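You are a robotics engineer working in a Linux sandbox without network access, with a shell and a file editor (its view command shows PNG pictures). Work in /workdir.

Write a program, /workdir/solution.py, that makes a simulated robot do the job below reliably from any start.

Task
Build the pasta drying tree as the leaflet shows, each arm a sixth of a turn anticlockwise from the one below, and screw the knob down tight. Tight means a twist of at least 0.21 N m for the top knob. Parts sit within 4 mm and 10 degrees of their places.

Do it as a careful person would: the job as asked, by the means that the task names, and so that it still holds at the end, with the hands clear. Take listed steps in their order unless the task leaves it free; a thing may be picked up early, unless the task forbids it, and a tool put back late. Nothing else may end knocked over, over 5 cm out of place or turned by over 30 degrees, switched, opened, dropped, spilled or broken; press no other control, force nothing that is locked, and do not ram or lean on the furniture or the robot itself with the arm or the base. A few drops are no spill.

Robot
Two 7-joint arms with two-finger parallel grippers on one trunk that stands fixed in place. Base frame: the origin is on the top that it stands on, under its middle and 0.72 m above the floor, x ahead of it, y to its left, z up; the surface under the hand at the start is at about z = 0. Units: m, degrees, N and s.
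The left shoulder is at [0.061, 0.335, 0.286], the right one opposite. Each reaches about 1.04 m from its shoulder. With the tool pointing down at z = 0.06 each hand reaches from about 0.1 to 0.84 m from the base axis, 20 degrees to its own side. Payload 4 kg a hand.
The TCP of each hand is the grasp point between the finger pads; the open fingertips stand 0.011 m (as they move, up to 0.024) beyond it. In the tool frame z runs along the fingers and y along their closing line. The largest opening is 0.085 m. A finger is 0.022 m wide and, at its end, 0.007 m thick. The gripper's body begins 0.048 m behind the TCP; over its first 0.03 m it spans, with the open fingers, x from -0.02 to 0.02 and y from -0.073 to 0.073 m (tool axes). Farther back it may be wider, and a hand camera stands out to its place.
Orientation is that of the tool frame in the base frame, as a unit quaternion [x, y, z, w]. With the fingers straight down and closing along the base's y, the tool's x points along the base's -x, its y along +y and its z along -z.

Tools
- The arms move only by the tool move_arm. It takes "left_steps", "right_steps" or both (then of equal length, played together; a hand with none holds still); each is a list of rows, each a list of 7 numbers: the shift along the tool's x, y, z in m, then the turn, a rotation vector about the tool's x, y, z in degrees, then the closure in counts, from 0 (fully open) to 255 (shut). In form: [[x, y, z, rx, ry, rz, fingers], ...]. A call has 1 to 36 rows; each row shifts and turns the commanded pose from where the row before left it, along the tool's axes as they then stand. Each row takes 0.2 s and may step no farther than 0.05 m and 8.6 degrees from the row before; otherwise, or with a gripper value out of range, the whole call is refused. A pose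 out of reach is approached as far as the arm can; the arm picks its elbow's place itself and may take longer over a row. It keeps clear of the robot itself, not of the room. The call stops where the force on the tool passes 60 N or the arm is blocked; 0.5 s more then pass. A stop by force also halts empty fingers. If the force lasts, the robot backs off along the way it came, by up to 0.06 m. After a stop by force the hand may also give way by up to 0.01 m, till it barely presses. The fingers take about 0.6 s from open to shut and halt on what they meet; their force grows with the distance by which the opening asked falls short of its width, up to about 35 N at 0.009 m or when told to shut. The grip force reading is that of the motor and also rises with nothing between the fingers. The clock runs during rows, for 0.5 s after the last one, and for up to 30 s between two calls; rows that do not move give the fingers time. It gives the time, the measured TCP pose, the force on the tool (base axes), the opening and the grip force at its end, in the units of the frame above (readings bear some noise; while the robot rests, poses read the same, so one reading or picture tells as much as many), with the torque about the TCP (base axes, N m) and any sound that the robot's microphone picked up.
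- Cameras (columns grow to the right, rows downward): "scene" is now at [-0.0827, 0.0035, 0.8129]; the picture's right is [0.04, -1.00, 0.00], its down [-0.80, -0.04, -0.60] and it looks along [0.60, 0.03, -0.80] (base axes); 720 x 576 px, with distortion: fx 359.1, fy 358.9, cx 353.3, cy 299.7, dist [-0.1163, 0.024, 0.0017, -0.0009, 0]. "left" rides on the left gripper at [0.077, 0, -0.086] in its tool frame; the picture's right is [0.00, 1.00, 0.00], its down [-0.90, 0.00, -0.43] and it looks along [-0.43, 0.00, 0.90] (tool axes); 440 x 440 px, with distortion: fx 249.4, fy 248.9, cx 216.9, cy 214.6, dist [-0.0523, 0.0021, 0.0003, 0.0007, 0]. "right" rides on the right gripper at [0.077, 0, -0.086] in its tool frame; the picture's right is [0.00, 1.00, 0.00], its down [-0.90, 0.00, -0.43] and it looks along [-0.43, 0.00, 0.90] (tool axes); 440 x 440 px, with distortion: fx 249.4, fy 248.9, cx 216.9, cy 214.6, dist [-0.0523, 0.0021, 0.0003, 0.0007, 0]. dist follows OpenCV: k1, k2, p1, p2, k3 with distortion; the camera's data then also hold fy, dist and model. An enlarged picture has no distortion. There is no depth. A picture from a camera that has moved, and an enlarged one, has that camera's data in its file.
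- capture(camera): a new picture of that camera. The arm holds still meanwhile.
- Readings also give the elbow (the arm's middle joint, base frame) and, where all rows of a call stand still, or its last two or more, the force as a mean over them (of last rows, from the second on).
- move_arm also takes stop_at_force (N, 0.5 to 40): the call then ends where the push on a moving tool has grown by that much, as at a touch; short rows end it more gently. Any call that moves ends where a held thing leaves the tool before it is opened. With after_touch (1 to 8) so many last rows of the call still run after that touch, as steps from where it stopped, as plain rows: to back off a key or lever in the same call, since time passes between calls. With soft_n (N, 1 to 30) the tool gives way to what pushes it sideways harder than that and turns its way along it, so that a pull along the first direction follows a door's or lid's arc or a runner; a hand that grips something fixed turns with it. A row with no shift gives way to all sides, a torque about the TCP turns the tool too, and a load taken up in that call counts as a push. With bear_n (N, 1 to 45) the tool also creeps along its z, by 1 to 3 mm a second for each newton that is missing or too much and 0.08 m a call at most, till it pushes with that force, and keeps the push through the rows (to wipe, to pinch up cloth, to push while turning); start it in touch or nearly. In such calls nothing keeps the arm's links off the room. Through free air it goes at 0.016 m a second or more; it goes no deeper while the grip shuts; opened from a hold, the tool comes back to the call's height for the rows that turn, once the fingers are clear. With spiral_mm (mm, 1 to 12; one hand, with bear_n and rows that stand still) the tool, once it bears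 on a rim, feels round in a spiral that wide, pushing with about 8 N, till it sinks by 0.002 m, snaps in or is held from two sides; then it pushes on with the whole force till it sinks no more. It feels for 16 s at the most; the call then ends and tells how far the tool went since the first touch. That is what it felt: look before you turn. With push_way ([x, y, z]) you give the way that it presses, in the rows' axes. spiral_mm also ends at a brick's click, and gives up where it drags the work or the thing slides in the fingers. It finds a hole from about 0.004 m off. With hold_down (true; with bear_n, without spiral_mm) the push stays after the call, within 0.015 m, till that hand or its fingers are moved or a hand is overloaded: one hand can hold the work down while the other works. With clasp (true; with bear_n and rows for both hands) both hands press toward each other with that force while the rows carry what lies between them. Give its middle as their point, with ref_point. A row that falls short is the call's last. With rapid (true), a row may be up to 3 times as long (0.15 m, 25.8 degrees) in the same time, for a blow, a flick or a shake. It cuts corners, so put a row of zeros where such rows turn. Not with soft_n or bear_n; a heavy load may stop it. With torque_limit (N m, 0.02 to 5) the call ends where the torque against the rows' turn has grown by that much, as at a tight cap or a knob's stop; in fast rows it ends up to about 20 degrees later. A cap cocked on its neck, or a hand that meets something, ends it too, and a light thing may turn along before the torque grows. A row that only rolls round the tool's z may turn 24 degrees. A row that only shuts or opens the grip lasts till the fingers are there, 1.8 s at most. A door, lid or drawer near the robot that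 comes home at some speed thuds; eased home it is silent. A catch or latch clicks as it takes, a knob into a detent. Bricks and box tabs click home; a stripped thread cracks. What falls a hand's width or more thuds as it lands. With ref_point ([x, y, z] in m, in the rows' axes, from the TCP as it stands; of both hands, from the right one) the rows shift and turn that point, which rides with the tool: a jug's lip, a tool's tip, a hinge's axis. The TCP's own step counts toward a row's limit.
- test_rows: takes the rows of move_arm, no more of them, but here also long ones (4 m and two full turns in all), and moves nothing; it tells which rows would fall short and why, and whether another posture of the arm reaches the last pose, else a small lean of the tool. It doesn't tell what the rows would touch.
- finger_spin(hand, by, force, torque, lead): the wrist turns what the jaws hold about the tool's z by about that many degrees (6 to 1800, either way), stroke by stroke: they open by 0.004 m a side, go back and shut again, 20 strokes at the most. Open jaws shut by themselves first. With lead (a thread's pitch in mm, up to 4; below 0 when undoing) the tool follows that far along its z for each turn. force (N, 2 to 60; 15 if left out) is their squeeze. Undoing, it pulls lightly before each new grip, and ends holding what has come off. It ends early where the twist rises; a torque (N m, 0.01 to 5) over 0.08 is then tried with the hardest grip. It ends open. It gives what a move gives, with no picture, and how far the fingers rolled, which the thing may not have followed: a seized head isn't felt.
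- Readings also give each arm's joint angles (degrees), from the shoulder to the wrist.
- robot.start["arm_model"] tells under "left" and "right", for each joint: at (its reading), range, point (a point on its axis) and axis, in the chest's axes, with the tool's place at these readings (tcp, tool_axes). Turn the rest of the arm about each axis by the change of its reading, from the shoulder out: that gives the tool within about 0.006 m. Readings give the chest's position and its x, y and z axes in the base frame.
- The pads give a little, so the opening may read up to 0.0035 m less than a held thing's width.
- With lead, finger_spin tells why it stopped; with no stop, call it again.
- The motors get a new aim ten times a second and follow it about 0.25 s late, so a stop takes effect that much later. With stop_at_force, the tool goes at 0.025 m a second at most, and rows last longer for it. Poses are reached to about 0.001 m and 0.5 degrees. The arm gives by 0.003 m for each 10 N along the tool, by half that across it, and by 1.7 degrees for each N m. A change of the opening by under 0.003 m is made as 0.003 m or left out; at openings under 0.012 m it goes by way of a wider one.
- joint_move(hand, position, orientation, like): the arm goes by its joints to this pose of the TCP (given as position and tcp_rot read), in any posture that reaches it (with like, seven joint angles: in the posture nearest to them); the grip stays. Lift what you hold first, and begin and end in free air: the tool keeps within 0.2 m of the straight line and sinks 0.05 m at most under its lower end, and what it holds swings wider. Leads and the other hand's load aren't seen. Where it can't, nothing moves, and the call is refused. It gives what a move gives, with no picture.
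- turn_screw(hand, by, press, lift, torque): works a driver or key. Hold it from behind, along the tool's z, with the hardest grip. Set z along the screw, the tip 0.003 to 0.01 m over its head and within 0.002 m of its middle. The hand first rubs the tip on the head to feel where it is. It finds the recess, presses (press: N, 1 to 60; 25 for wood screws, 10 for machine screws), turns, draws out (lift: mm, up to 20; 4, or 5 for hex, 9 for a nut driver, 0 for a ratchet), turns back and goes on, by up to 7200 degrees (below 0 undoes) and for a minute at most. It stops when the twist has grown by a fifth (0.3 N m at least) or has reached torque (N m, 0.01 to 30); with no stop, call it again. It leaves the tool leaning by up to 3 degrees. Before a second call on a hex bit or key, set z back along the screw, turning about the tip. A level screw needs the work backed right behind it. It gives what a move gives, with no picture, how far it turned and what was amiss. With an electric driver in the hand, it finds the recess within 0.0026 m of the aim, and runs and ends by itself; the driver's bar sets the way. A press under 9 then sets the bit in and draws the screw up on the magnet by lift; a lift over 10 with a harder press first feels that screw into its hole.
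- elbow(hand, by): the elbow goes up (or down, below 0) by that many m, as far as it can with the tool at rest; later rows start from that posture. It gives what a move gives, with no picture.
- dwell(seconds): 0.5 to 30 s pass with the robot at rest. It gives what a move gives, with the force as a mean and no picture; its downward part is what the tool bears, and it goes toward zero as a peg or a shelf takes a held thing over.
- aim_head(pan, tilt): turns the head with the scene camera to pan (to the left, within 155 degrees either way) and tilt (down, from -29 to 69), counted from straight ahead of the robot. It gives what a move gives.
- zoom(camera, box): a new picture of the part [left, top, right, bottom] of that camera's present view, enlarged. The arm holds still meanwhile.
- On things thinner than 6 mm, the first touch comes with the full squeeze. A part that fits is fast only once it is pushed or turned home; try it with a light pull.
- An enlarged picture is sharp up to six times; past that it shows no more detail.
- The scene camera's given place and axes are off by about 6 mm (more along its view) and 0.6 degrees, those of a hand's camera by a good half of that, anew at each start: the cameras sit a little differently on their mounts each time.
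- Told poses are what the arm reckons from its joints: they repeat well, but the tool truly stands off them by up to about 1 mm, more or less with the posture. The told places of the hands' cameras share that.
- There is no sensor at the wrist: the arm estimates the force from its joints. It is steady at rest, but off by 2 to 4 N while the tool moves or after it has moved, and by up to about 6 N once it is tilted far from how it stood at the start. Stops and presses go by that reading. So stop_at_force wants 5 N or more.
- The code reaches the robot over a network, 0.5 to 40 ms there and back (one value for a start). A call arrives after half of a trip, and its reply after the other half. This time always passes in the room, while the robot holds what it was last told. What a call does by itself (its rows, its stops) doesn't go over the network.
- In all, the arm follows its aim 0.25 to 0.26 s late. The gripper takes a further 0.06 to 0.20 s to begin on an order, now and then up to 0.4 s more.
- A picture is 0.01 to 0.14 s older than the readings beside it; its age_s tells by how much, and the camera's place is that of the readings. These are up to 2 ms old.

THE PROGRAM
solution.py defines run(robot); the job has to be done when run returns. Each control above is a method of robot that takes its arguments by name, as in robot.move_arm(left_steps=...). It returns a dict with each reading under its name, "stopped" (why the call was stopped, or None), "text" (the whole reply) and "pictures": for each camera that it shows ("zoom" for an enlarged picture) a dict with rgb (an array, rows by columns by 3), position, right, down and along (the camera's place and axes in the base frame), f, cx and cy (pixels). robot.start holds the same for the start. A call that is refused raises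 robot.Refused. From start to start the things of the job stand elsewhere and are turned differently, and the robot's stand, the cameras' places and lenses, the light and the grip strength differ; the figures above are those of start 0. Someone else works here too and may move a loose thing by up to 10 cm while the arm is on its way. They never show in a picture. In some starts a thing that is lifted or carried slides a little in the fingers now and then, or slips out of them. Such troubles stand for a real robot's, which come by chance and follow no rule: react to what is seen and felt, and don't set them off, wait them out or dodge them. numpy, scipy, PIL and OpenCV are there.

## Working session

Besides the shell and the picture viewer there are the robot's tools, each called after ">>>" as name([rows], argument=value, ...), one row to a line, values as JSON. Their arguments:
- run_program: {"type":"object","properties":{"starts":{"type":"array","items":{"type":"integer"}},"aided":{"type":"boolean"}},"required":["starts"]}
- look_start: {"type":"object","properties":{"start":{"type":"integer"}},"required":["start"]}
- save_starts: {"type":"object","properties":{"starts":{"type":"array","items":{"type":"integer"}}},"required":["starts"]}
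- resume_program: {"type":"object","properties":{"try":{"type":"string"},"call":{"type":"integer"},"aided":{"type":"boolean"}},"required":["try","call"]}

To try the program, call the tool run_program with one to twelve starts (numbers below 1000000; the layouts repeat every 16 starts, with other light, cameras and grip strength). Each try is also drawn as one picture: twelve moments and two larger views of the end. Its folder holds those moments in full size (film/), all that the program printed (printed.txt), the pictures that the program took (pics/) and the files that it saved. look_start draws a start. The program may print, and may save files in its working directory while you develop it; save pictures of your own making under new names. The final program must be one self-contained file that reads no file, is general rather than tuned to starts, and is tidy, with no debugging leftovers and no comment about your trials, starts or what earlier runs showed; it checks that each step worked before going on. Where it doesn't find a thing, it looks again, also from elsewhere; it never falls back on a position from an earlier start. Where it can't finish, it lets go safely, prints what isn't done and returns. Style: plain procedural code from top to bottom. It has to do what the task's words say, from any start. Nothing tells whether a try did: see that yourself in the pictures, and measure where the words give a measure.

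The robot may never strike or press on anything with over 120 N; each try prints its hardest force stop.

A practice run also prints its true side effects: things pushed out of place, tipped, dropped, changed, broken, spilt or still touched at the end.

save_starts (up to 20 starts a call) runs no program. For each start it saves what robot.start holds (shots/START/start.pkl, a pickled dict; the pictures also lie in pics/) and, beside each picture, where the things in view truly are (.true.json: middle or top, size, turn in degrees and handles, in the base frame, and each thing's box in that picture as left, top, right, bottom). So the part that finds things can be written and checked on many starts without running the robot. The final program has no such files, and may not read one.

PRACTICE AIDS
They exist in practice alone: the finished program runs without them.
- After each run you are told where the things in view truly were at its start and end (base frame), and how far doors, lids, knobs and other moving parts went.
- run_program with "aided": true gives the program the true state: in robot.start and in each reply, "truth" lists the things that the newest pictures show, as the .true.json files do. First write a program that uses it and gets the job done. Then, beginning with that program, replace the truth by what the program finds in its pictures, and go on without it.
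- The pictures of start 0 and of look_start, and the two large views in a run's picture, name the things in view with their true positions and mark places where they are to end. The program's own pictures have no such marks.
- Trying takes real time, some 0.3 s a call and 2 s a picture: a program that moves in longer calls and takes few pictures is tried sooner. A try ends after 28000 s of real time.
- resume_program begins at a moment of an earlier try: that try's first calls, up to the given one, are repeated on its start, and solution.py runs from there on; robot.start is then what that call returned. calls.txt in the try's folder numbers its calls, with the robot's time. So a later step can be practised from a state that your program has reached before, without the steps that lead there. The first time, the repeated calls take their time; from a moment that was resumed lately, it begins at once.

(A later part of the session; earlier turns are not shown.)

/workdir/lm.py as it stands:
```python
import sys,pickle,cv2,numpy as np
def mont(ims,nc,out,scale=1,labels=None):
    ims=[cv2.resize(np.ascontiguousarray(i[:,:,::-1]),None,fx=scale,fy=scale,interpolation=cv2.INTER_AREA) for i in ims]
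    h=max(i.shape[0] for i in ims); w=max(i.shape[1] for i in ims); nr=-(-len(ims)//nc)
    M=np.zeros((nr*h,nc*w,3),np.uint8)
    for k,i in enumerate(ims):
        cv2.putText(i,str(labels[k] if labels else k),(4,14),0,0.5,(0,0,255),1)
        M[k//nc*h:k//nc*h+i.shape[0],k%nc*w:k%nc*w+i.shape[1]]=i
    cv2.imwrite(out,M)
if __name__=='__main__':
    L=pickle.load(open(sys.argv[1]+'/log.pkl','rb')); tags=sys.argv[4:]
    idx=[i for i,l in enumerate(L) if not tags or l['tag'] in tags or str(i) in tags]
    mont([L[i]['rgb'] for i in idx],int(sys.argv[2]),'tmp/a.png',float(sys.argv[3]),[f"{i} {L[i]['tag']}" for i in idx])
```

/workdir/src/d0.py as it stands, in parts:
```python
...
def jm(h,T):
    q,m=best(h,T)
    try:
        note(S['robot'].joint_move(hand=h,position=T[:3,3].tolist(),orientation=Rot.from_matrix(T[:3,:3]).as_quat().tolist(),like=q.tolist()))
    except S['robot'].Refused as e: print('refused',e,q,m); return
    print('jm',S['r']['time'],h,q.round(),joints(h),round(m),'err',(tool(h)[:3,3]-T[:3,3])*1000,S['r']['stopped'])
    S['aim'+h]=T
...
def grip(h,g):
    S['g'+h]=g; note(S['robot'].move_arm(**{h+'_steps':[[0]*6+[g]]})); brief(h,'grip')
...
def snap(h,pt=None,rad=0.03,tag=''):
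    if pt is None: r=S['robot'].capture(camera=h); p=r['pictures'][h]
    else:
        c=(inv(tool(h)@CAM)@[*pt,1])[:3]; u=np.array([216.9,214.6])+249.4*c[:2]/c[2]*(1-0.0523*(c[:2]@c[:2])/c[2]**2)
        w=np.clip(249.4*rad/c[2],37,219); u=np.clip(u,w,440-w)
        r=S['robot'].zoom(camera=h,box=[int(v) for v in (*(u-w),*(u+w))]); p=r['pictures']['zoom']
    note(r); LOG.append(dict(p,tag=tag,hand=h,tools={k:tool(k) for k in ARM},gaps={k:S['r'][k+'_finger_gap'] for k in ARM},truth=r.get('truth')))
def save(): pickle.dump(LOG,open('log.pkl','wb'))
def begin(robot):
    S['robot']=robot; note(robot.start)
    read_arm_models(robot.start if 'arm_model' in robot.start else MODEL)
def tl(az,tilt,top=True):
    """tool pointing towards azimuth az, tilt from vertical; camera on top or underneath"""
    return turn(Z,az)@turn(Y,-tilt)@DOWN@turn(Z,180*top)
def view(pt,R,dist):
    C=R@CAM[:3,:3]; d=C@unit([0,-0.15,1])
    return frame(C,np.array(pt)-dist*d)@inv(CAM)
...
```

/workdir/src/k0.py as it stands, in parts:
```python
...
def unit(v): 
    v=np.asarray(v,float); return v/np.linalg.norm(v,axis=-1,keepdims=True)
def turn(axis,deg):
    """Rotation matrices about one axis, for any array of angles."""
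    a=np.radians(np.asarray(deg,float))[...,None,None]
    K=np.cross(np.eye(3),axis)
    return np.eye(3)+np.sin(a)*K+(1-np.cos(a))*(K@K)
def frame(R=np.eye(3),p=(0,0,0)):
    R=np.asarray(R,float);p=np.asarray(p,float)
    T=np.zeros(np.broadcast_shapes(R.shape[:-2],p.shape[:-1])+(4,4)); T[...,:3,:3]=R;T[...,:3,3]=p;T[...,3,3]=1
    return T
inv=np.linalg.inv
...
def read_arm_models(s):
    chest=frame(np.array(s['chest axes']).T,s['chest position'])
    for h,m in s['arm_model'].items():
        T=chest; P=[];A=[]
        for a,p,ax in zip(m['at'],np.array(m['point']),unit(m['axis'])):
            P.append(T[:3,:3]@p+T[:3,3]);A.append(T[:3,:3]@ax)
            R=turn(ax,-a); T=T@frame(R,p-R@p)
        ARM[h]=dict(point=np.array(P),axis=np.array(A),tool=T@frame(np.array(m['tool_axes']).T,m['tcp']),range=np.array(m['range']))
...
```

View /workdir/tmp/b.png

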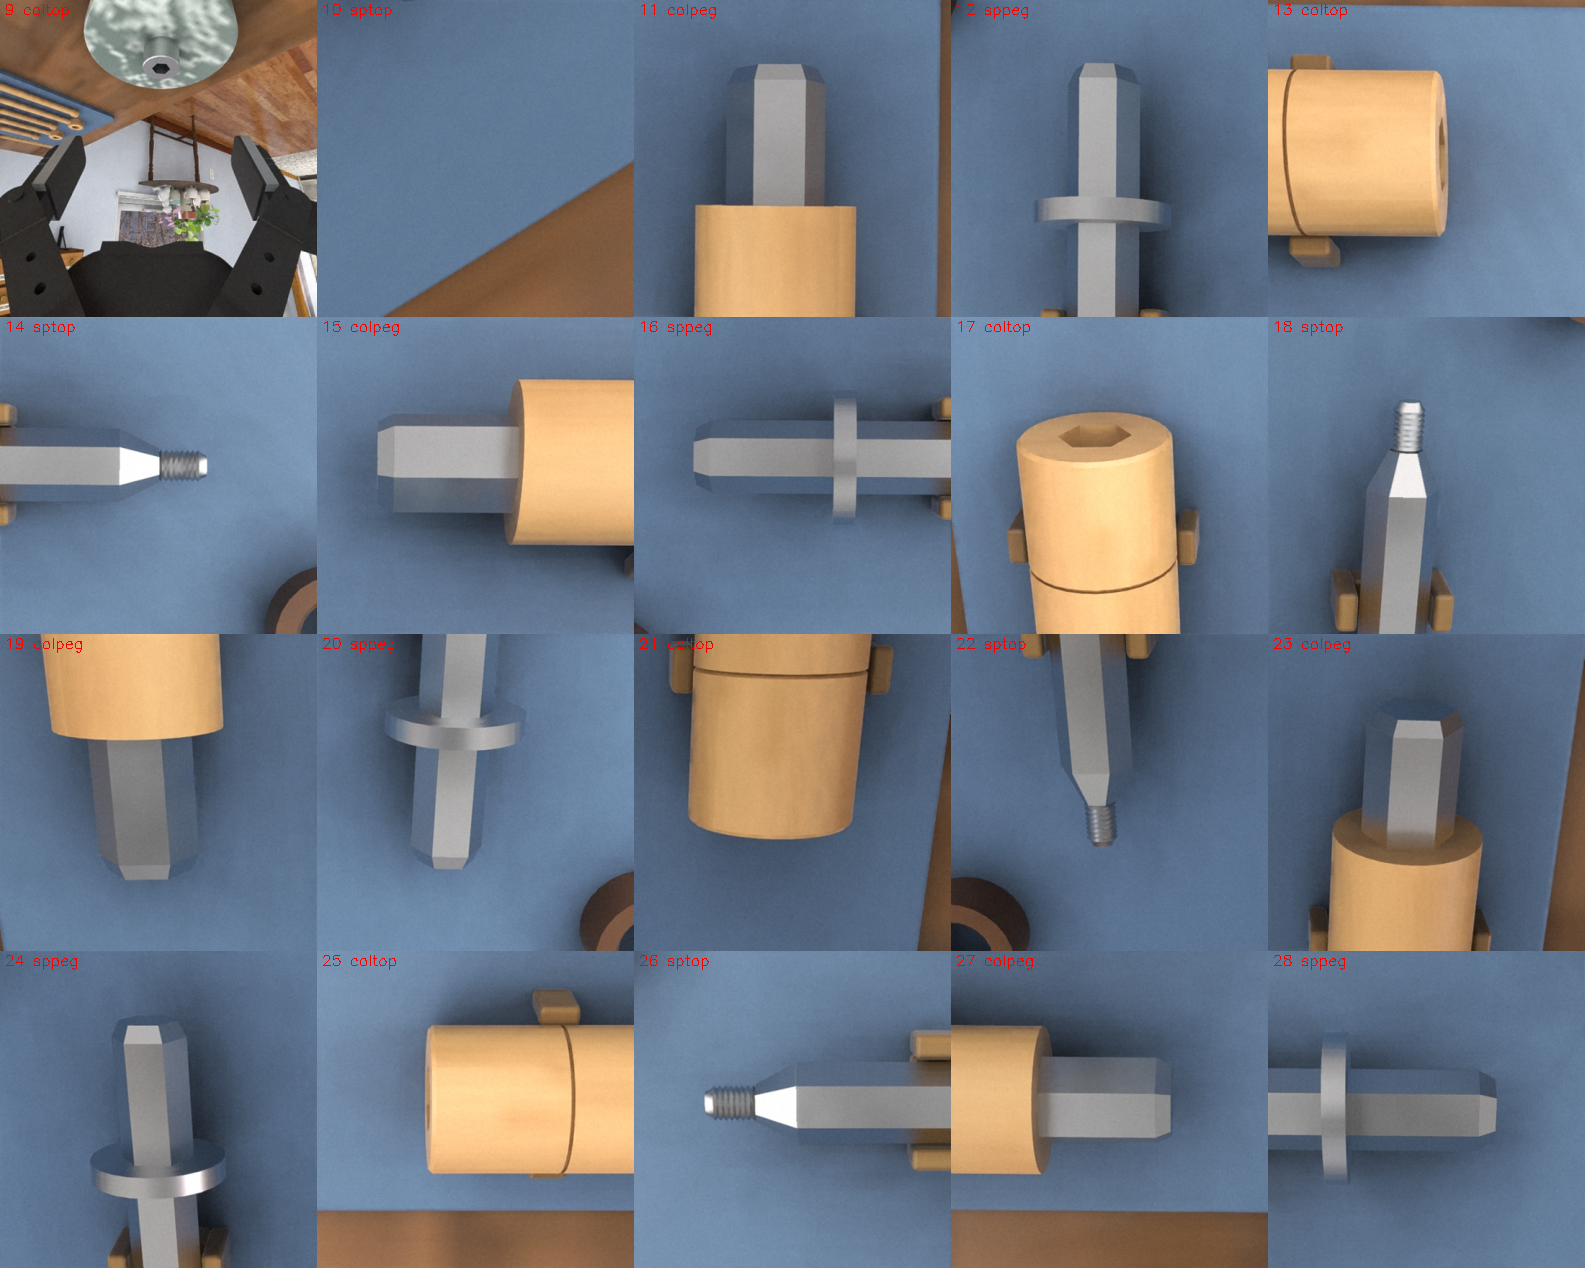

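View /workdir/tmp/a.png

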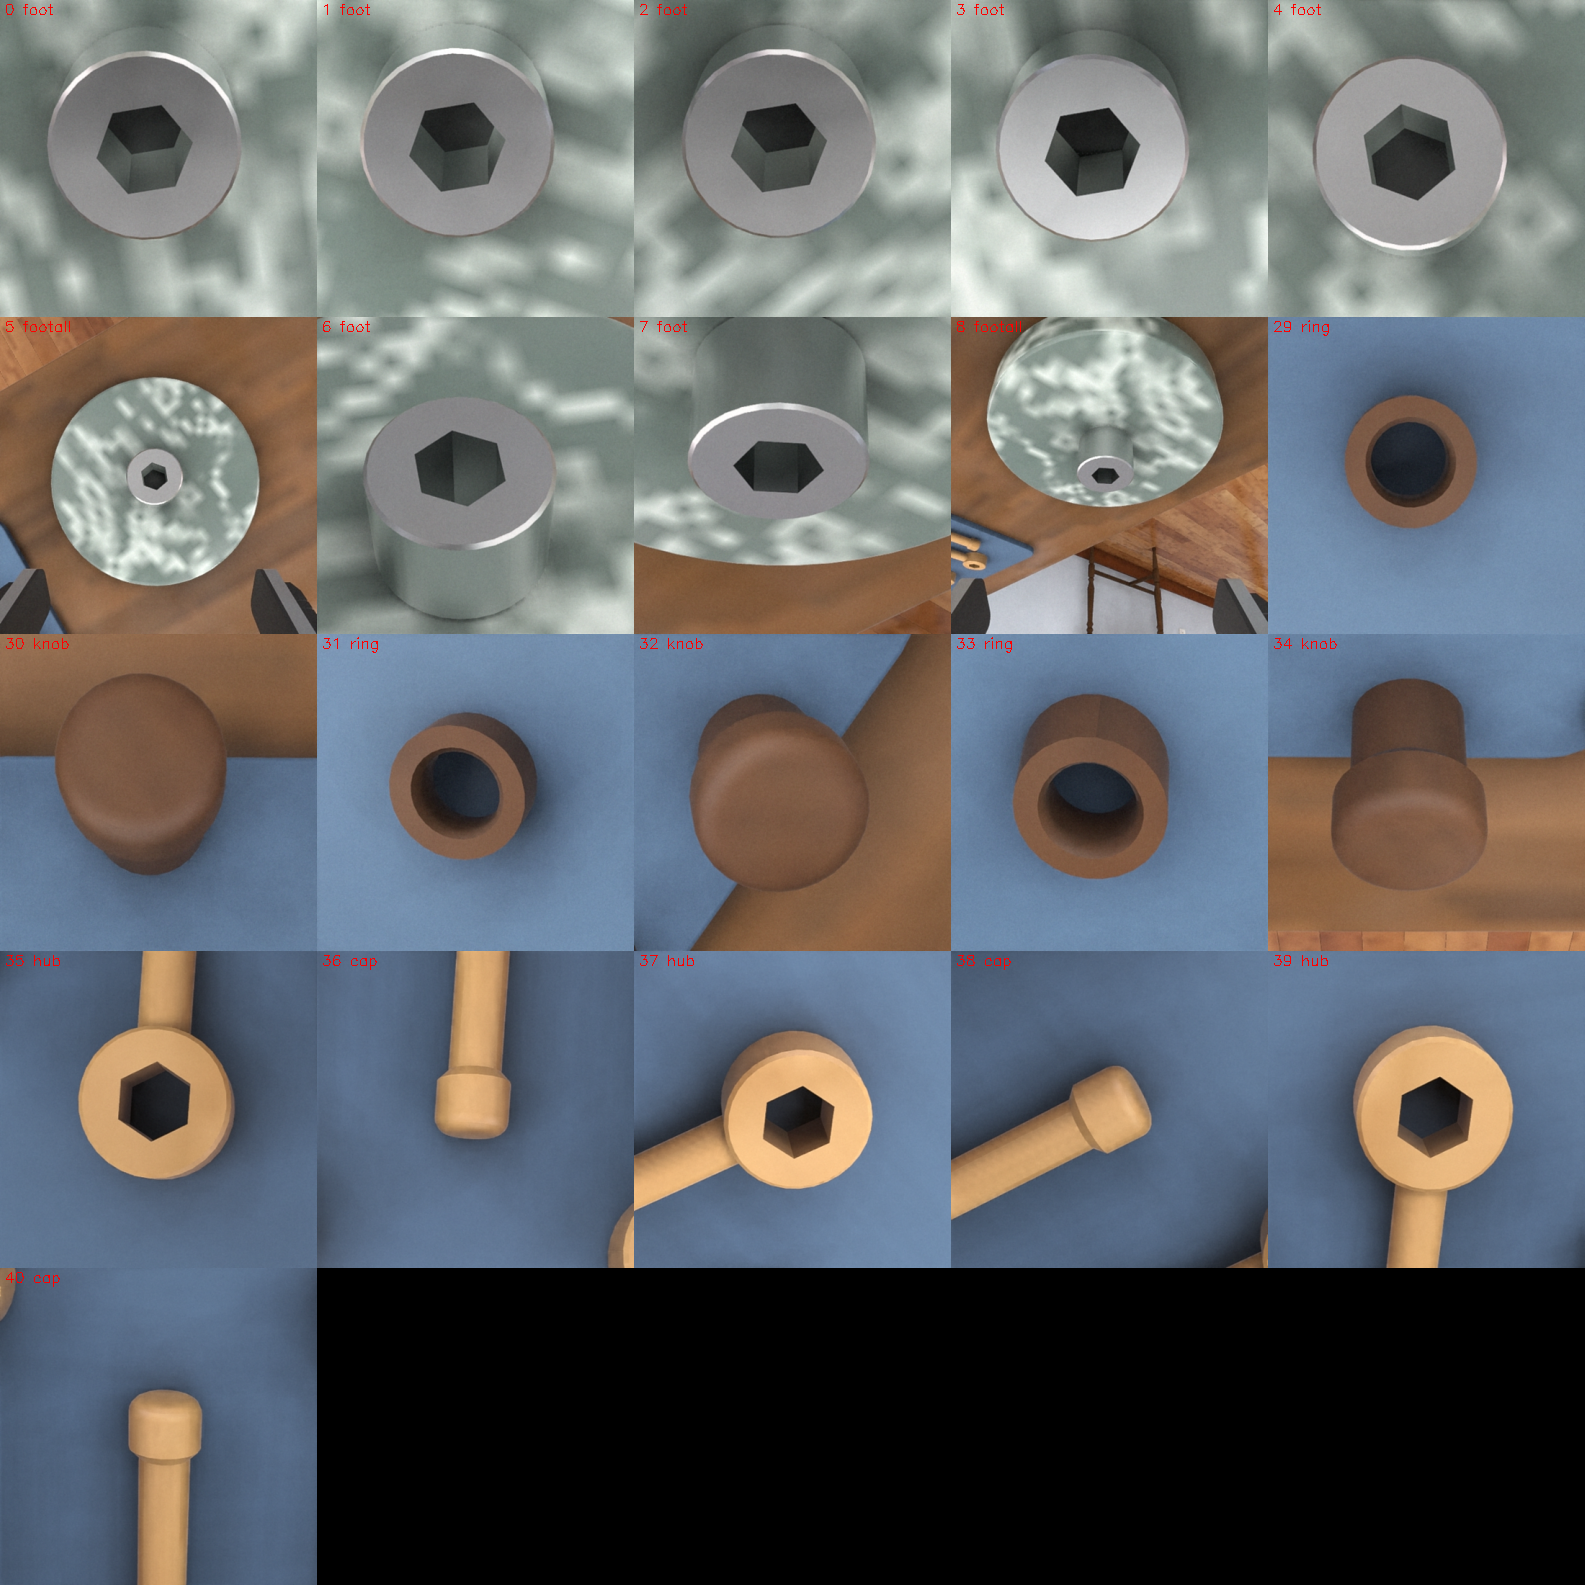

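```bash
cd /workdir; cat > src/v0.py <<'EOF'
def carry(T,p):
    """Points p moved by the pose T."""
    return p@np.swapaxes(T[...,:3,:3],-1,-2)+T[...,None,:3,3]
def nudge(x):
    return frame(Rot.from_rotvec(x[...,3:]).as_matrix(),x[...,:3])
def lathe(profile,sides=72,at=np.eye(4),pitch=1.2):
    """A turned or hexagonal surface from its (radius, height) outline in mm, the material on the outline's left."""
    r,z=np.array(profile,float).T
    a=(np.arange(sides)+0.5)*2*np.pi/sides
    half=np.pi/sides
    def ray(a): return np.stack([np.cos(a),np.sin(a),0*a],-1)
    normal=unit(np.diff(z)[:,None,None]*ray(a)-np.diff(r)[:,None,None]*Z)
    corner=(r/(np.cos(half) if sides==6 else 1))[:,None,None]*ray(a-half)+z[:,None,None]*Z
    edges=[]
    for i in range(1,len(r)-1):
        edges.append((corner[i],np.roll(corner[i],-1,0),normal[i-1],normal[i]))
        if i<len(r)-2 and z[i]!=z[i+1]:
            edges.append((corner[i],corner[i+1],np.roll(normal[i],1,0),normal[i]))
    rows=[]
    for p,q,n1,n2 in edges:
        count=max(1,round(np.linalg.norm(q[0]-p[0])/pitch))
        for t in (np.arange(count)+0.5)/count:
            rows.append(np.stack([(p+t*(q-p))/1000,unit(q-p),n1,n2]))
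    e=np.concatenate(rows,1)@at[:3,:3].T
    e[0]+=at[:3,3]
    hole=z[-1]<z[0]
    order=slice(-2,0,-1) if hole else slice(1,-1)
    return dict(edges=e,r=r[order]/1000,z=z[order]/1000,sides=sides,back=inv(at),hole=hole)
def inside(shape,p):
    solid=np.zeros(p.shape[:-1],bool)
    for s in shape:
        x,y,z=np.moveaxis(carry(s['back'],p),-1,0)
        r=np.maximum(abs(y),abs(y)/2+abs(x)*0.866) if s['sides']==6 else np.hypot(x,y)
        skin=-1e-4 if s['hole'] else 1e-4
        within=(r<np.interp(z,s['z'],s['r'])-skin)&(z>s['z'][0]+skin)&(z<s['z'][-1]-skin)
        solid=solid&~within if s['hole'] else solid|within
    return solid
def outline(shape,eye):
    """Points and directions of the edges of a shape that can be seen from eye."""
    p,t,n1,n2=np.concatenate([s['edges'] for s in shape],1)
    f1=((eye-p)*n1).sum(1)>0; f2=((eye-p)*n2).sum(1)>0
    keep=(f1!=f2)|(f1&((n1*n2).sum(1)<0.92))
    p,t=p[keep],t[keep]
    ray=p[:,None]+unit(eye-p)[:,None]*np.geomspace(3e-4,0.05,16)[:,None]
    keep=~inside(shape,ray).any(1)
    return p[keep],t[keep]
def pixels(view,c):
    return c[...,:2]/c[...,2:]*view['f']+view['centre']
def make_view(pic):
    img=cv2.GaussianBlur(pic['rgb'].astype(np.float32),(0,0),1.1)
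    g=[cv2.Sobel(img,cv2.CV_32F,*d)/8 for d in ((1,0),(0,1))]
    R=np.array([pic['right'],pic['down'],pic['along']]).T
    return dict(rgb=pic['rgb'],grad=g,f=pic['f'],centre=np.array([pic['cx'],pic['cy']]),pose=frame(Rot.from_matrix(R).as_matrix(),pic['position']))
def sample(img,u):
    return cv2.remap(img,u.astype(np.float32),None,cv2.INTER_LINEAR)
def match(view,T,p,t,reach):
    """For model edge points: image normals, the nearest true edge across each, and its strength."""
    M=inv(view['pose'])@T
    u=pixels(view,carry(M,p))
    along=unit(pixels(view,carry(M,p+t*1e-4))-u)
    n=along[:,::-1]*[1,-1]
    s=np.arange(-np.ceil(2*reach)-2,np.ceil(2*reach)+3)
    at=u[:,None]+s[:,None]*n[:,None]
    gx,gy=(sample(g,at) for g in view['grad'])
    nx,ny=n.T[:,:,None,None]
    across=np.linalg.norm(gx*nx+gy*ny,axis=2)
    clean=np.maximum(across-np.linalg.norm(gx*ny-gy*nx,axis=2),0)
    a,b,c=across[:,:-2],across[:,1:-1],across[:,2:]
    strength=np.where((b>a)&(b>=c),clean[:,1:-1]**2/(clean[:,1:-1]**2+2.5**2),0)
    offset=s[1:-1]+0.5*(a-c)/np.minimum(a-2*b+c,-1e-6)
    k=(strength*np.exp(-0.5*(s[1:-1]/reach)**2)).argmax(1); i=np.arange(len(u))
    return n,(u*n).sum(1)+offset[i,k],strength[i,k]
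def draw(view,shape,T,im=None):
    im=view['rgb'].copy() if im is None else im
    M=inv(view['pose'])@T; p,t=outline(shape,inv(M)[:3,3])
    for u in pixels(view,carry(M,p)):
        if abs(u).max()<2000: cv2.circle(im,tuple(np.round(u*16).astype(int)),10,(255,0,0),-1,cv2.LINE_AA,4)
    return im
EOF
cat > meas.py <<'EOF'
exec(open('src/k0.py').read()); exec(open('src/v0.py').read())
from lm import mont
np.set_printoptions(precision=2,suppress=True,linewidth=200)
L=pickle.load(open('runs/005_start0/log.pkl','rb'))
def foot(d):
    R,c,h,H,Rf=d
    return [lathe([(0,-H),(R,-H),(R,-c),(R-c,0),(0,0)]),lathe([(h+1,0),(h,0),(h,-26),(0,-26)],6)]
def column(d):
    R,H,c,g,h,P,pc,pr,ph=d
    return [lathe([(0,0),(R,0),(R,H-c),(R-c,H),(0,H)]),lathe([(0,-P),(pr,-P),(ph,-P+pc),(ph,0),(R,0)],6),lathe([(h+1,H),(h,H),(h,H-26),(0,H-26)],6)]
def spindle(d):
    R,t,P,pc,pr,h,H,Hc,rc,Ht,rt=d
    return [lathe([(0,0),(R,0),(R,t),(0,t)]),lathe([(0,-P),(pr,-P),(h,-P+pc),(h,0),(R,0)],6),lathe([(R,t),(h,t),(h,H),(rc,Hc),(0,Hc)],6),lathe([(0,Hc),(rt,Hc),(rt,Ht-1),(rt-.8,Ht),(0,Ht)],24)]
def ring(d):
    R,r,H=d
    return [lathe([(0,-H),(R,-H),(R,H),(0,H)],48),lathe([(R,H),(r,H),(r,-H),(R,-H)],48)]
def arm(d):
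    R,c,h,H,r,cr,c0,c1=d
    return [lathe([(0,-H),(R-c,-H),(R,c-H),(R,H-c),(R-c,H),(0,H)]),lathe([(R,H),(h,H),(h,-H),(R,-H)],6),lathe([(0,13),(r,13),(r,c0-1.5),(cr,c0),(cr,c1-2.5),(cr-.3,c1-1.2),(cr-1.2,c1-.3),(cr-2.5,c1),(0,c1)],36,frame(turn(Y,90)))]
def knob(d):
    r,h,R,H,c,h2=d
    return [lathe([(0,0),(r,0),(r,h),(R,h2)]+[(R-c+c*np.cos(a),H-c+c*np.sin(a)) for a in np.radians([0,18,36,54,72,90])]+[(0,H)])]
lying=turn(Y,-90)@turn(Z,30)
J={'foot':(foot,[18,.8,8.3,28,80],frame(turn(Z,100),[.594,.147,.053]),[0,1,2,3,4,6,7]),
 'column':(column,[15,116,1,28,6.3,25,3,6.5,8],frame(lying,[.5495,.311,.023]),[11,13,15,17,19,21,23,25,27]),
 'spindle':(spindle,[13,4,25,3,4.5,6,159,167,2.7,176,3],frame(lying,[.5755,.38,.022]),[12,14,16,18,20,22,24,26,28]),
 'ring':(ring,[12.5,8.5,7],frame(np.eye(3),[.544,.467,.015]),[29,31,33]),
 'knob':(knob,[12,22,16,38,3,23],frame(np.eye(3),[.627,.487,.008]),[30,32,34]),
 'arm':(arm,[14,.6,6.3,7,5,6.8,149,160],frame(turn(Z,-3),[.4471,-.1652,.015]),[35,37,39]),
}
def jac(f,x,h):
    r=f(x); return r,np.stack([(f(x+h[i]*np.eye(len(x))[i])-r)/h[i] for i in range(len(x))],1)
def solve(names,cam0,camsd):
    V={i:make_view(L[i]) for n in names for i in J[n][3]}
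    ids=list(V); base={i:V[i]['pose'].copy() for i in V}
    # params: cam(6) f(1) per-view shift(3 each) per part pose(6)+dims
    sd=[*camsd]+[0.0004]*(3*len(ids)); off={}
    for n in names: off[n]=len(sd); sd+=[0.01]*3+[0.05]*3+[0.7]*len(J[n][1])
    sd=np.array(sd); x=np.zeros(len(sd)); x0=x.copy(); x0[:7]=cam0; x=x0.copy()
    def setv(x,i):
        k=7+3*ids.index(i); V[i]['pose']=frame(p=x[k:k+3])@base[i]@nudge(x[:6]); V[i]['f']=L[i]['f']*(1+x[6])
    for it,reach in enumerate([20,14,10,7,5,4,3,2,1.5,1.5,1.5,1.2,1.2]):
        H=np.diag(1/sd**2); g=(x-x0)/sd**2; rms=[]
        if it<3: H[7:7+3*len(ids),7:7+3*len(ids)]*=10
        for n in names:
            mk,d0,T0,iv=J[n]; o=off[n]; nd=len(d0); d=d0+x[o+6:o+6+nd]
            if it<4: H[range(o+6,o+6+nd),range(o+6,o+6+nd)]*=1e4
            sh=mk(d); E=np.concatenate([s['edges'] for s in sh],1)[0]
            dE=[]
            for k in range(nd):
                for e in (1e-3,-1e-3):
                    E2=np.concatenate([s['edges'] for s in mk(d+e*np.eye(nd)[k])],1)[0]
                    if len(E2)==len(E): break
                dE.append((E2-E)/e if len(E2)==len(E) else E*0)
            dE=np.array(dE)
            from scipy.spatial import cKDTree
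            kd=cKDTree(E)
            for i in iv:
                setv(x,i); v=V[i]; T=T0@nudge(x[o:o+6]); M=inv(v['pose'])@T
                p,t=outline(sh,inv(M)[:3,3]); u=pixels(v,carry(M,p)); k=((u>3)&(u<436)).all(1); p,t=p[k],t[k]
                nn,tg,w=match(v,T,p,t,reach); de=dE[:,kd.query(p)[1]]
                idx=[*range(7),*range(7+3*ids.index(i),10+3*ids.index(i)),*range(o,o+6+nd)]
                def f(y):
                    xx=x.copy(); xx[idx]=y; setv(xx,i)
                    pp=p+np.tensordot(xx[o+6:o+6+nd]-x[o+6:o+6+nd],de,1)
                    return (pixels(v,carry(inv(v['pose'])@T0@nudge(xx[o:o+6]),pp))*nn).sum(1)-tg
                r,A=jac(f,x[idx],sd[idx]*1e-3+1e-9); w=w/(1+(r/(reach*0.5))**2)/max(reach*0.6,1)**2
                H[np.ix_(idx,idx)]+=A.T@(A*w[:,None]); g[idx]+=A.T@(w*r); rms.append(np.median(abs(r)))
        x-=np.linalg.solve(H,g)
    C=np.sqrt(np.diag(inv(H)))
    print('cam',x[:3]*1000,np.degrees(x[3:6]),x[6]*100,'sd',C[:3]*1000,np.degrees(C[3:6]),C[6]*100,'med',np.array(rms))
    print('shifts',(x[7:7+3*len(ids)].reshape(-1,3)*1000).std(0))
    ims=[]
    for n in names:
        mk,d0,T0,iv=J[n]; o=off[n]; d=d0+x[o+6:o+6+len(d0)]; T=T0@nudge(x[o:o+6])
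        print(n,d,'sd',C[o+6:o+6+len(d0)],'pose',T[:3,3]*1000,np.degrees(x[o+3:o+6]))
        for i in iv[-3:]: setv(x,i); ims.append(draw(V[i],mk(d),T))
    return x,ims
x,a=solve(['foot'],np.zeros(7),[.003]*3+[.006]*3+[1e-6])
x,a=solve(['foot','column','spindle','ring','knob'],x[:7],[.003]*3+[.006]*3+[0.004])
x,b=solve(['arm'],np.zeros(7),[.003]*3+[.006]*3+[1e-6])
mont(a+b,6,'tmp/a.png',0.6)
EOF
time python3 meas.py
```

```text
cam [3.84 1.27 3.46] [-0.01 -0.03 -0.07] -1.1278001343997406e-08 sd [0.2  0.24 0.82] [0.04 0.04 0.09] 9.999999872382486e-05 med [0.18 0.2  0.2  0.18 0.18 0.21 0.17]
shifts [0.11 0.14 0.21]
foot [18.22  0.78  7.92 26.31 80.  ] sd [0.07 0.01 0.03 0.12 0.7 ] pose [593.71 147.04  53.35] [ 0.02  0.09 -0.15]
cam [4.03 1.15 2.88] [-0.05 -0.04 -0.12] -0.054500159704093845 sd [0.11 0.17 0.83] [0.03 0.03 0.05] 0.21406700835901782 med [0.16 0.22 0.2  0.17 0.17 0.2  0.18 0.11 0.12 0.14 0.11 0.09 0.1  0.13 0.15 0.15 0.12 0.23 1.05 0.2  0.14 0.17 0.14 0.24 1.61 0.17 0.17 0.24 0.21 0.21 0.13]
shifts [0.15 0.27 0.15]
foot [18.28  0.79  7.95 26.4  80.  ] sd [0.06 0.01 0.02 0.12 0.7 ] pose [593.69 147.04  53.35] [ 0.03  0.1  -0.12]
column [ 14.5  116.44   0.8   28.     6.07  25.1    2.93   6.5    7.76] sd [0.07 0.3  0.02 0.7  0.05 0.12 0.03 0.05 0.04] pose [550.02 311.13  22.67] [-0.21  0.21  3.88]
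spindle [ 12.55   3.94  25.22   2.94   4.58   5.85 158.93 166.15   2.72 174.84   2.68] sd [0.06 0.03 0.12 0.04 0.05 0.03 0.23 0.23 0.03 0.24 0.03] pose [574.62 378.01  20.52] [-0.19  0.23  0.05]
ring [12.06  8.23  6.84] sd [0.07 0.05 0.06] pose [545.58 467.33  14.91] [-0.27  0.12 -1.05]
knob [12.05 22.   15.42 36.56  4.59 23.27] sd [0.07 0.7  0.08 0.26 0.33 0.15] pose [625.94 486.27   7.83] [-0.11 -0.11  0.59]
cam [-0.8   1.61  0.78] [ 0.1   0.02 -0.03] 3.3300369985759057e-09 sd [0.4  0.66 2.78] [0.1  0.11 0.3 ] 9.999999967119564e-05 med [0.13 0.15 0.14]
shifts [0.03 0.04 0.12]
arm [ 14.22   0.82   6.45   7.11   5.11   6.8  149.   160.  ] sd [0.25 0.02 0.11 0.14 0.09 0.7  0.7  0.7 ] pose [ 447.09 -164.63   14.58] [ 0.07  0.01 -0.78]
real	0m4.474s
user	0m4.434s
sys	0m0.259s
```

View /workdir/tmp/a.png

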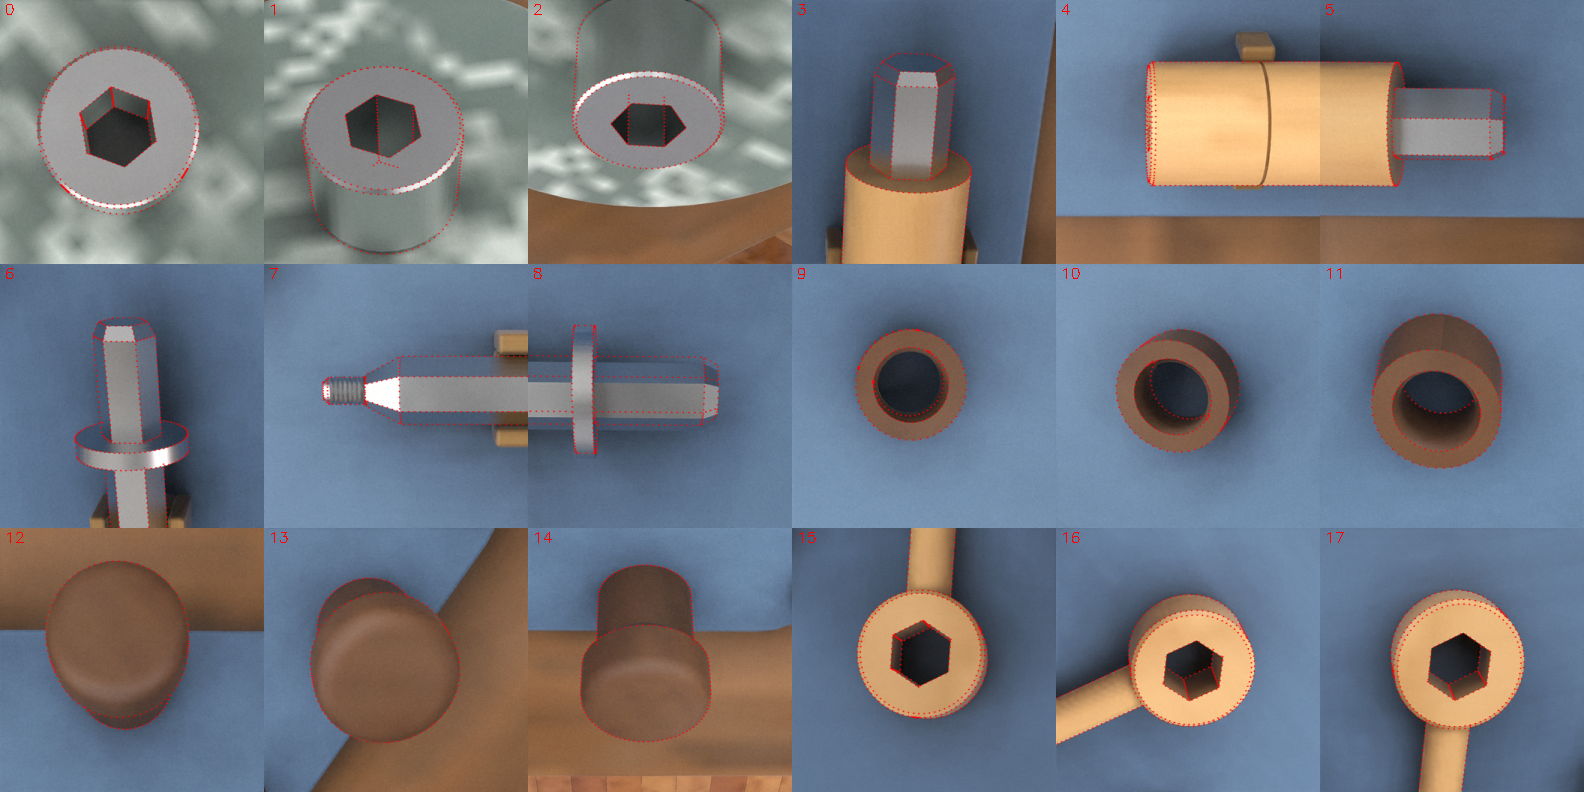

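```bash
cd /workdir; python3 - <<'EOF'
s=open('meas.py').read()
s=s.replace("[18,.8,8.3,28,80]","[19,.8,8.25,28,80]").replace("[6.3","[6.25")
s=s.replace("sd+=[0.01]*3+[0.05]*3+[0.7]*len(J[n][1])","sd+=[0.01]*3+[0.05]*3+[0.003 if k in FIX[n] else 0.7 for k in range(len(J[n][1]))]")
s=s.replace("def jac(","FIX=dict(foot=[],column=[0],spindle=[0],ring=[0,2],knob=[2,3],arm=[0,3])\ndef jac(")
s=s.replace("x,a=solve(['foot'],np.zeros(7),[.003]*3+[.006]*3+[1e-6])","FIX['foot']=[0]\nx,a=solve(['foot'],np.zeros(7),[.003]*3+[.006]*3+[1e-6])\nFIX['foot']=[]")
s=s.replace("[.003]*3+[.006]*3+[0.004]","[.003]*3+[.006]*3+[0.02]").replace("[35,37,39])","[35,36,37,38,39,40])").replace("[20,14,10,7,5,4,3,2,1.5,1.5,1.5,1.2,1.2]","([20,14,10] if len(names)==1 else [6,6,6])+[7,5,4,3,2,1.5,1.5,1.5,1.2,1.2]")
s=s.replace("[12,22,16,38,3,23]","[12.5,23,16,38,4.5,24]").replace("[13,4,25,3,4.5,6,159,167,2.7,176,3]","[13,4,26,3,4.7,6,158,166,2.8,175,2.8]").replace("[.5755,.38,.022]","[.5745,.38,.022]").replace("[15,116,1,28,6.3,25,3,6.5,8]","[15,115,.8,28,6.25,26,3,6.7,8]").replace("[.5495,.311,.023]","[.5485,.311,.023]")
s=s.replace("[35,36,37,38,39,40]","[35,37,39]")
open('meas.py','w').write(s)
EOF
sed -i 's/np.geomspace(3e-4,0.05,16)/np.linspace(0.018,0.23,24)**2/; s/np.linspace(0.018,0.23,24)\*\*2\[:,None\]/np.linspace(0.018,0.23,24)[:,None]**2/' src/v0.py; python3 meas.py
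```

```text
cam [ 3.93  2.5  -4.79] [-0.04 -0.02 -0.04] -4.0586455023528616e-08 sd [0.21 0.25 0.41] [0.04 0.05 0.09] 9.999999867087541e-05 med [0.19 0.22 0.21 0.18 0.2  0.21 0.17]
shifts [0.06 0.15 0.19]
foot [19.    0.82  8.25 27.35 80.  ] sd [0.   0.01 0.01 0.1  0.7 ] pose [593.74 146.99  53.3 ] [ 0.04  0.07 -0.16]
cam [ 4.22  2.25 -3.93] [-0.07 -0.08 -0.04] -0.1230571037616234 sd [0.12 0.17 0.61] [0.03 0.03 0.05] 0.2502533088114103 med [0.22 0.23 0.23 0.19 0.18 0.23 0.16 0.12 0.94 0.14 0.13 0.09 0.1  0.14 0.14 0.15 0.12 0.17 0.2  0.18 0.15 0.14 0.14 0.2  0.14 0.18 0.18 0.23 0.2  0.23 0.1 ]
shifts [0.19 0.16 0.14]
foot [18.88  0.81  8.2  27.23 80.  ] sd [0.05 0.01 0.02 0.11 0.7 ] pose [593.64 147.11  53.8 ] [ 0.02  0.07 -0.19]
column [ 15.   115.19   0.81  28.     6.25  25.97   3.03   6.73   8.03] sd [0.   0.25 0.02 0.7  0.04 0.03 0.02 0.04 0.01] pose [548.95 309.96  23.  ] [-0.28  0.25  3.87]
spindle [ 13.     4.07  26.1    3.04   4.74   6.05 158.5  165.94   2.83 174.95   2.82] sd [0.   0.02 0.05 0.03 0.04 0.01 0.23 0.23 0.03 0.23 0.03] pose [574.3  378.79  20.73] [-0.28  0.25  0.05]
ring [12.5   8.53  7.  ] sd [0.   0.01 0.  ] pose [543.96 466.92  14.75] [-0.19  0.2  -0.18]
knob [12.5  23.   16.   38.    5.02 24.09] sd [0.03 0.7  0.   0.   0.19 0.11] pose [627.3  486.44   7.24] [-0.08 -0.04  0.28]
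cam [-0.75  1.44  2.61] [ 0.1   0.03 -0.03] 7.132576633319342e-09 sd [0.39 0.61 1.86] [0.09 0.11 0.3 ] 9.999999956168687e-05 med [0.14 0.15 0.14]
shifts [0.07 0.13 0.11]
arm [ 14.     0.81   6.35   7.     5.03   6.8  149.   160.  ] sd [0.   0.02 0.01 0.   0.02 0.7  0.7  0.7 ] pose [ 447.05 -165.08   15.87] [ 0.06  0.02 -0.78]
```

```bash
cd /workdir; cat > src/e1.py <<'EOF'
def run(robot):
    begin(robot); t0=time.time()
    jm('right',frame(tl(0,0,False),[0.42,-0.25,0.35]))
    G=np.array([0.5,0.02,0.13])
    jm('left',frame(tl(-90,0,False),G+[0,0.2,0.15]))
    jm('left',frame(tl(-90,90,False)@turn(Z,90),G))
    P=G+[0,0.13,0]
    jm('right',view(P,tl(90,35,True),0.33)); snap('right',P,0.18,'grip')
    grip('left',170); snap('right',P,0.18,'grip'); snap('left',tag='own')
    jm('left',frame(tl(-90,90,True),G)); snap('right',P,0.18,'grip')
    for g in (215,110,0):
        grip('left',g); snap('right',P,0.18,'grip'); snap('left',tag='own')
    print('real',time.time()-t0); save()
EOF
cat src/k0.py src/d0.py src/e1.py > solution.py
```

```text
(no output)
```

>>> run_program(starts=[0], aided=true)

```text
start 0: the program ran to its end; ended at 37 s after 19 calls; force stops 0; side effects: none; picture: runs/006_start0/film.png
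truly, at the start (base frame, m): pasta tree foot middle [0.594, 0.147, 0.027], turned 100.0 degrees; wooden column middle [0.504, 0.311, 0.023], turned 90.0 degrees; hex spindle middle [0.5, 0.38, 0.022], turned 90.0 degrees; drying arm middle [0.599, -0.334, 0.007], turned 1.0 degrees; spacer ring middle [0.623, 0.541, 0.012], turned -74.0 degrees; drying arm middle [0.515, -0.255, 0.015], turned -3.0 degrees; spacer ring middle [0.564, 0.53, 0.015], turned 104.0 degrees; drying arm middle [0.551, -0.214, 0.015], turned 177.0 degrees; spacer ring middle [0.621, 0.424, 0.015], turned 35.0 degrees; drying arm middle [0.52, -0.169, 0.015], turned -3.0 degrees; spacer ring middle [0.374, 0.413, 0.015], turned 180.0 degrees; drying arm middle [0.556, -0.128, 0.015], turned 177.0 degrees; spacer ring middle [0.544, 0.467, 0.015], turned -136.0 degrees; drying arm middle [0.525, -0.083, 0.015], turned -3.0 degrees; top knob middle [0.627, 0.487, 0.027], turned 71.0 degrees; pasta tree leaflet middle [0.207, 0.01, 0.133], turned 103.0 degrees
truly, at the end (base frame, m): pasta tree foot middle [0.594, 0.147, 0.027], turned 100.0 degrees; wooden column middle [0.504, 0.311, 0.023], turned 90.0 degrees; hex spindle middle [0.5, 0.38, 0.022], turned 90.0 degrees; drying arm middle [0.599, -0.334, 0.007], turned 1.0 degrees; spacer ring middle [0.623, 0.541, 0.012], turned -74.0 degrees; drying arm middle [0.515, -0.255, 0.015], turned -3.0 degrees; spacer ring middle [0.564, 0.53, 0.015], turned 104.0 degrees; drying arm middle [0.551, -0.214, 0.015], turned 177.0 degrees; spacer ring middle [0.621, 0.424, 0.015], turned 35.0 degrees; drying arm middle [0.52, -0.169, 0.015], turned -3.0 degrees; spacer ring middle [0.374, 0.413, 0.015], turned 180.0 degrees; drying arm middle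 [0.556, -0.128, 0.015], turned 177.0 degrees; spacer ring middle [0.544, 0.467, 0.015], turned -136.0 degrees; drying arm middle [0.525, -0.083, 0.015], turned -3.0 degrees; top knob middle [0.627, 0.487, 0.027], turned 71.0 degrees; arm board middle [0.536, -0.191, 0.004], turned 87.0 degrees
jm 4.0 right [-39.  15. -67.  90.  14.  84. 151.] [-36.4  17.2 -64.8  88.5  15.4  84.2 150.9] 24 err [ 0.6  0.3 -0.1] None
jm 7.3 left [  14.   21.    0.   85.   -0.   74. -104.] [  14.7   21.2    1.1   85.1   -0.2   73.8 -103.6] 43 err [-0.1  0.4  0.1] None
jm 17.3 left [  0.  68.   0. 103. -90.  90.  81.] [ -1.3  68.3  -1.7 102.7 -88.9  88.3  80.6] 27 err [-0.4  0.3  0.3] None
jm 21.6 right [ 23.  25.  -0.  81. -36.  64.  80.] [ 21.6  24.8  -1.9  81.1 -35.   63.8  79.8] 53 err [0.     0.0707 0.0191] None
grip 22.7 left [0.4996, 0.0203, 0.1301] F [-2.7, 2.1, -0.6] M [-0.15, -0.36, 0.47] gap 0.028 0.1 None []
jm 34.1 left [  0.  68.   0. 103.  90. -90.  -9.] [ -0.8  68.6  -1.  102.6  90.4 -89.3  -8.9] 27 err [ 0.1  0.  -0.2] None
grip 35.0 left [0.5001, 0.02, 0.1297] F [-1.9, 1.7, -1.6] M [-0.27, -0.21, 0.41] gap 0.0131 0.1 None []
grip 36.1 left [0.5001, 0.02, 0.1297] F [-1.9, 1.8, -1.5] M [-0.25, -0.2, 0.41] gap 0.048 0.0 None []
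grip 37.5 left [0.5001, 0.02, 0.1296] F [-1.9, 1.8, -1.3] M [-0.21, -0.21, 0.4] gap 0.0851 0.0 None []
real 26.725603580474854
```

```bash
cd /workdir; R=$(ls -d runs/*|tail -1); cat > grid.py <<'EOF'
exec(open('src/k0.py').read()); exec(open('src/v0.py').read())
import sys
from lm import mont
L=pickle.load(open(sys.argv[1]+'/log.pkl','rb')); ims=[]
for l in L:
    if l['tag']!='grip': continue
    v=make_view(l); T=l['tools']['left']; ax=0 if abs(T[2,0])<0.5 else 1
    a,z=np.meshgrid(np.arange(-120,120,0.6),np.arange(40,-300,-0.6))
    p=np.zeros(a.shape+(3,)); p[...,ax]=a/1000; p[...,2]=z/1000
    im=sample(l['rgb'],pixels(v,carry(inv(v['pose'])@T,p)))
    im=(255*(im/255)**0.6).astype(np.uint8)
    for k in range(-120,121,20): cv2.line(im,(int((k+120)/.6),0),(int((k+120)/.6),999),(255,0,0) if k==0 else (0,200,0),1)
    for k in range(40,-300,-20): cv2.line(im,(0,int((40-k)/.6)),(999,int((40-k)/.6)),(255,0,0) if k%100==0 else (0,200,0),1)
    ims.append(im)
mont([ims[i] for i in (1,2,3,5)]+[l['rgb'][40:,20:420] for l in L if l['tag']=='own'],4,'tmp/a.png')
EOF
python3 grid.py $R
```

```text
(no output)
```

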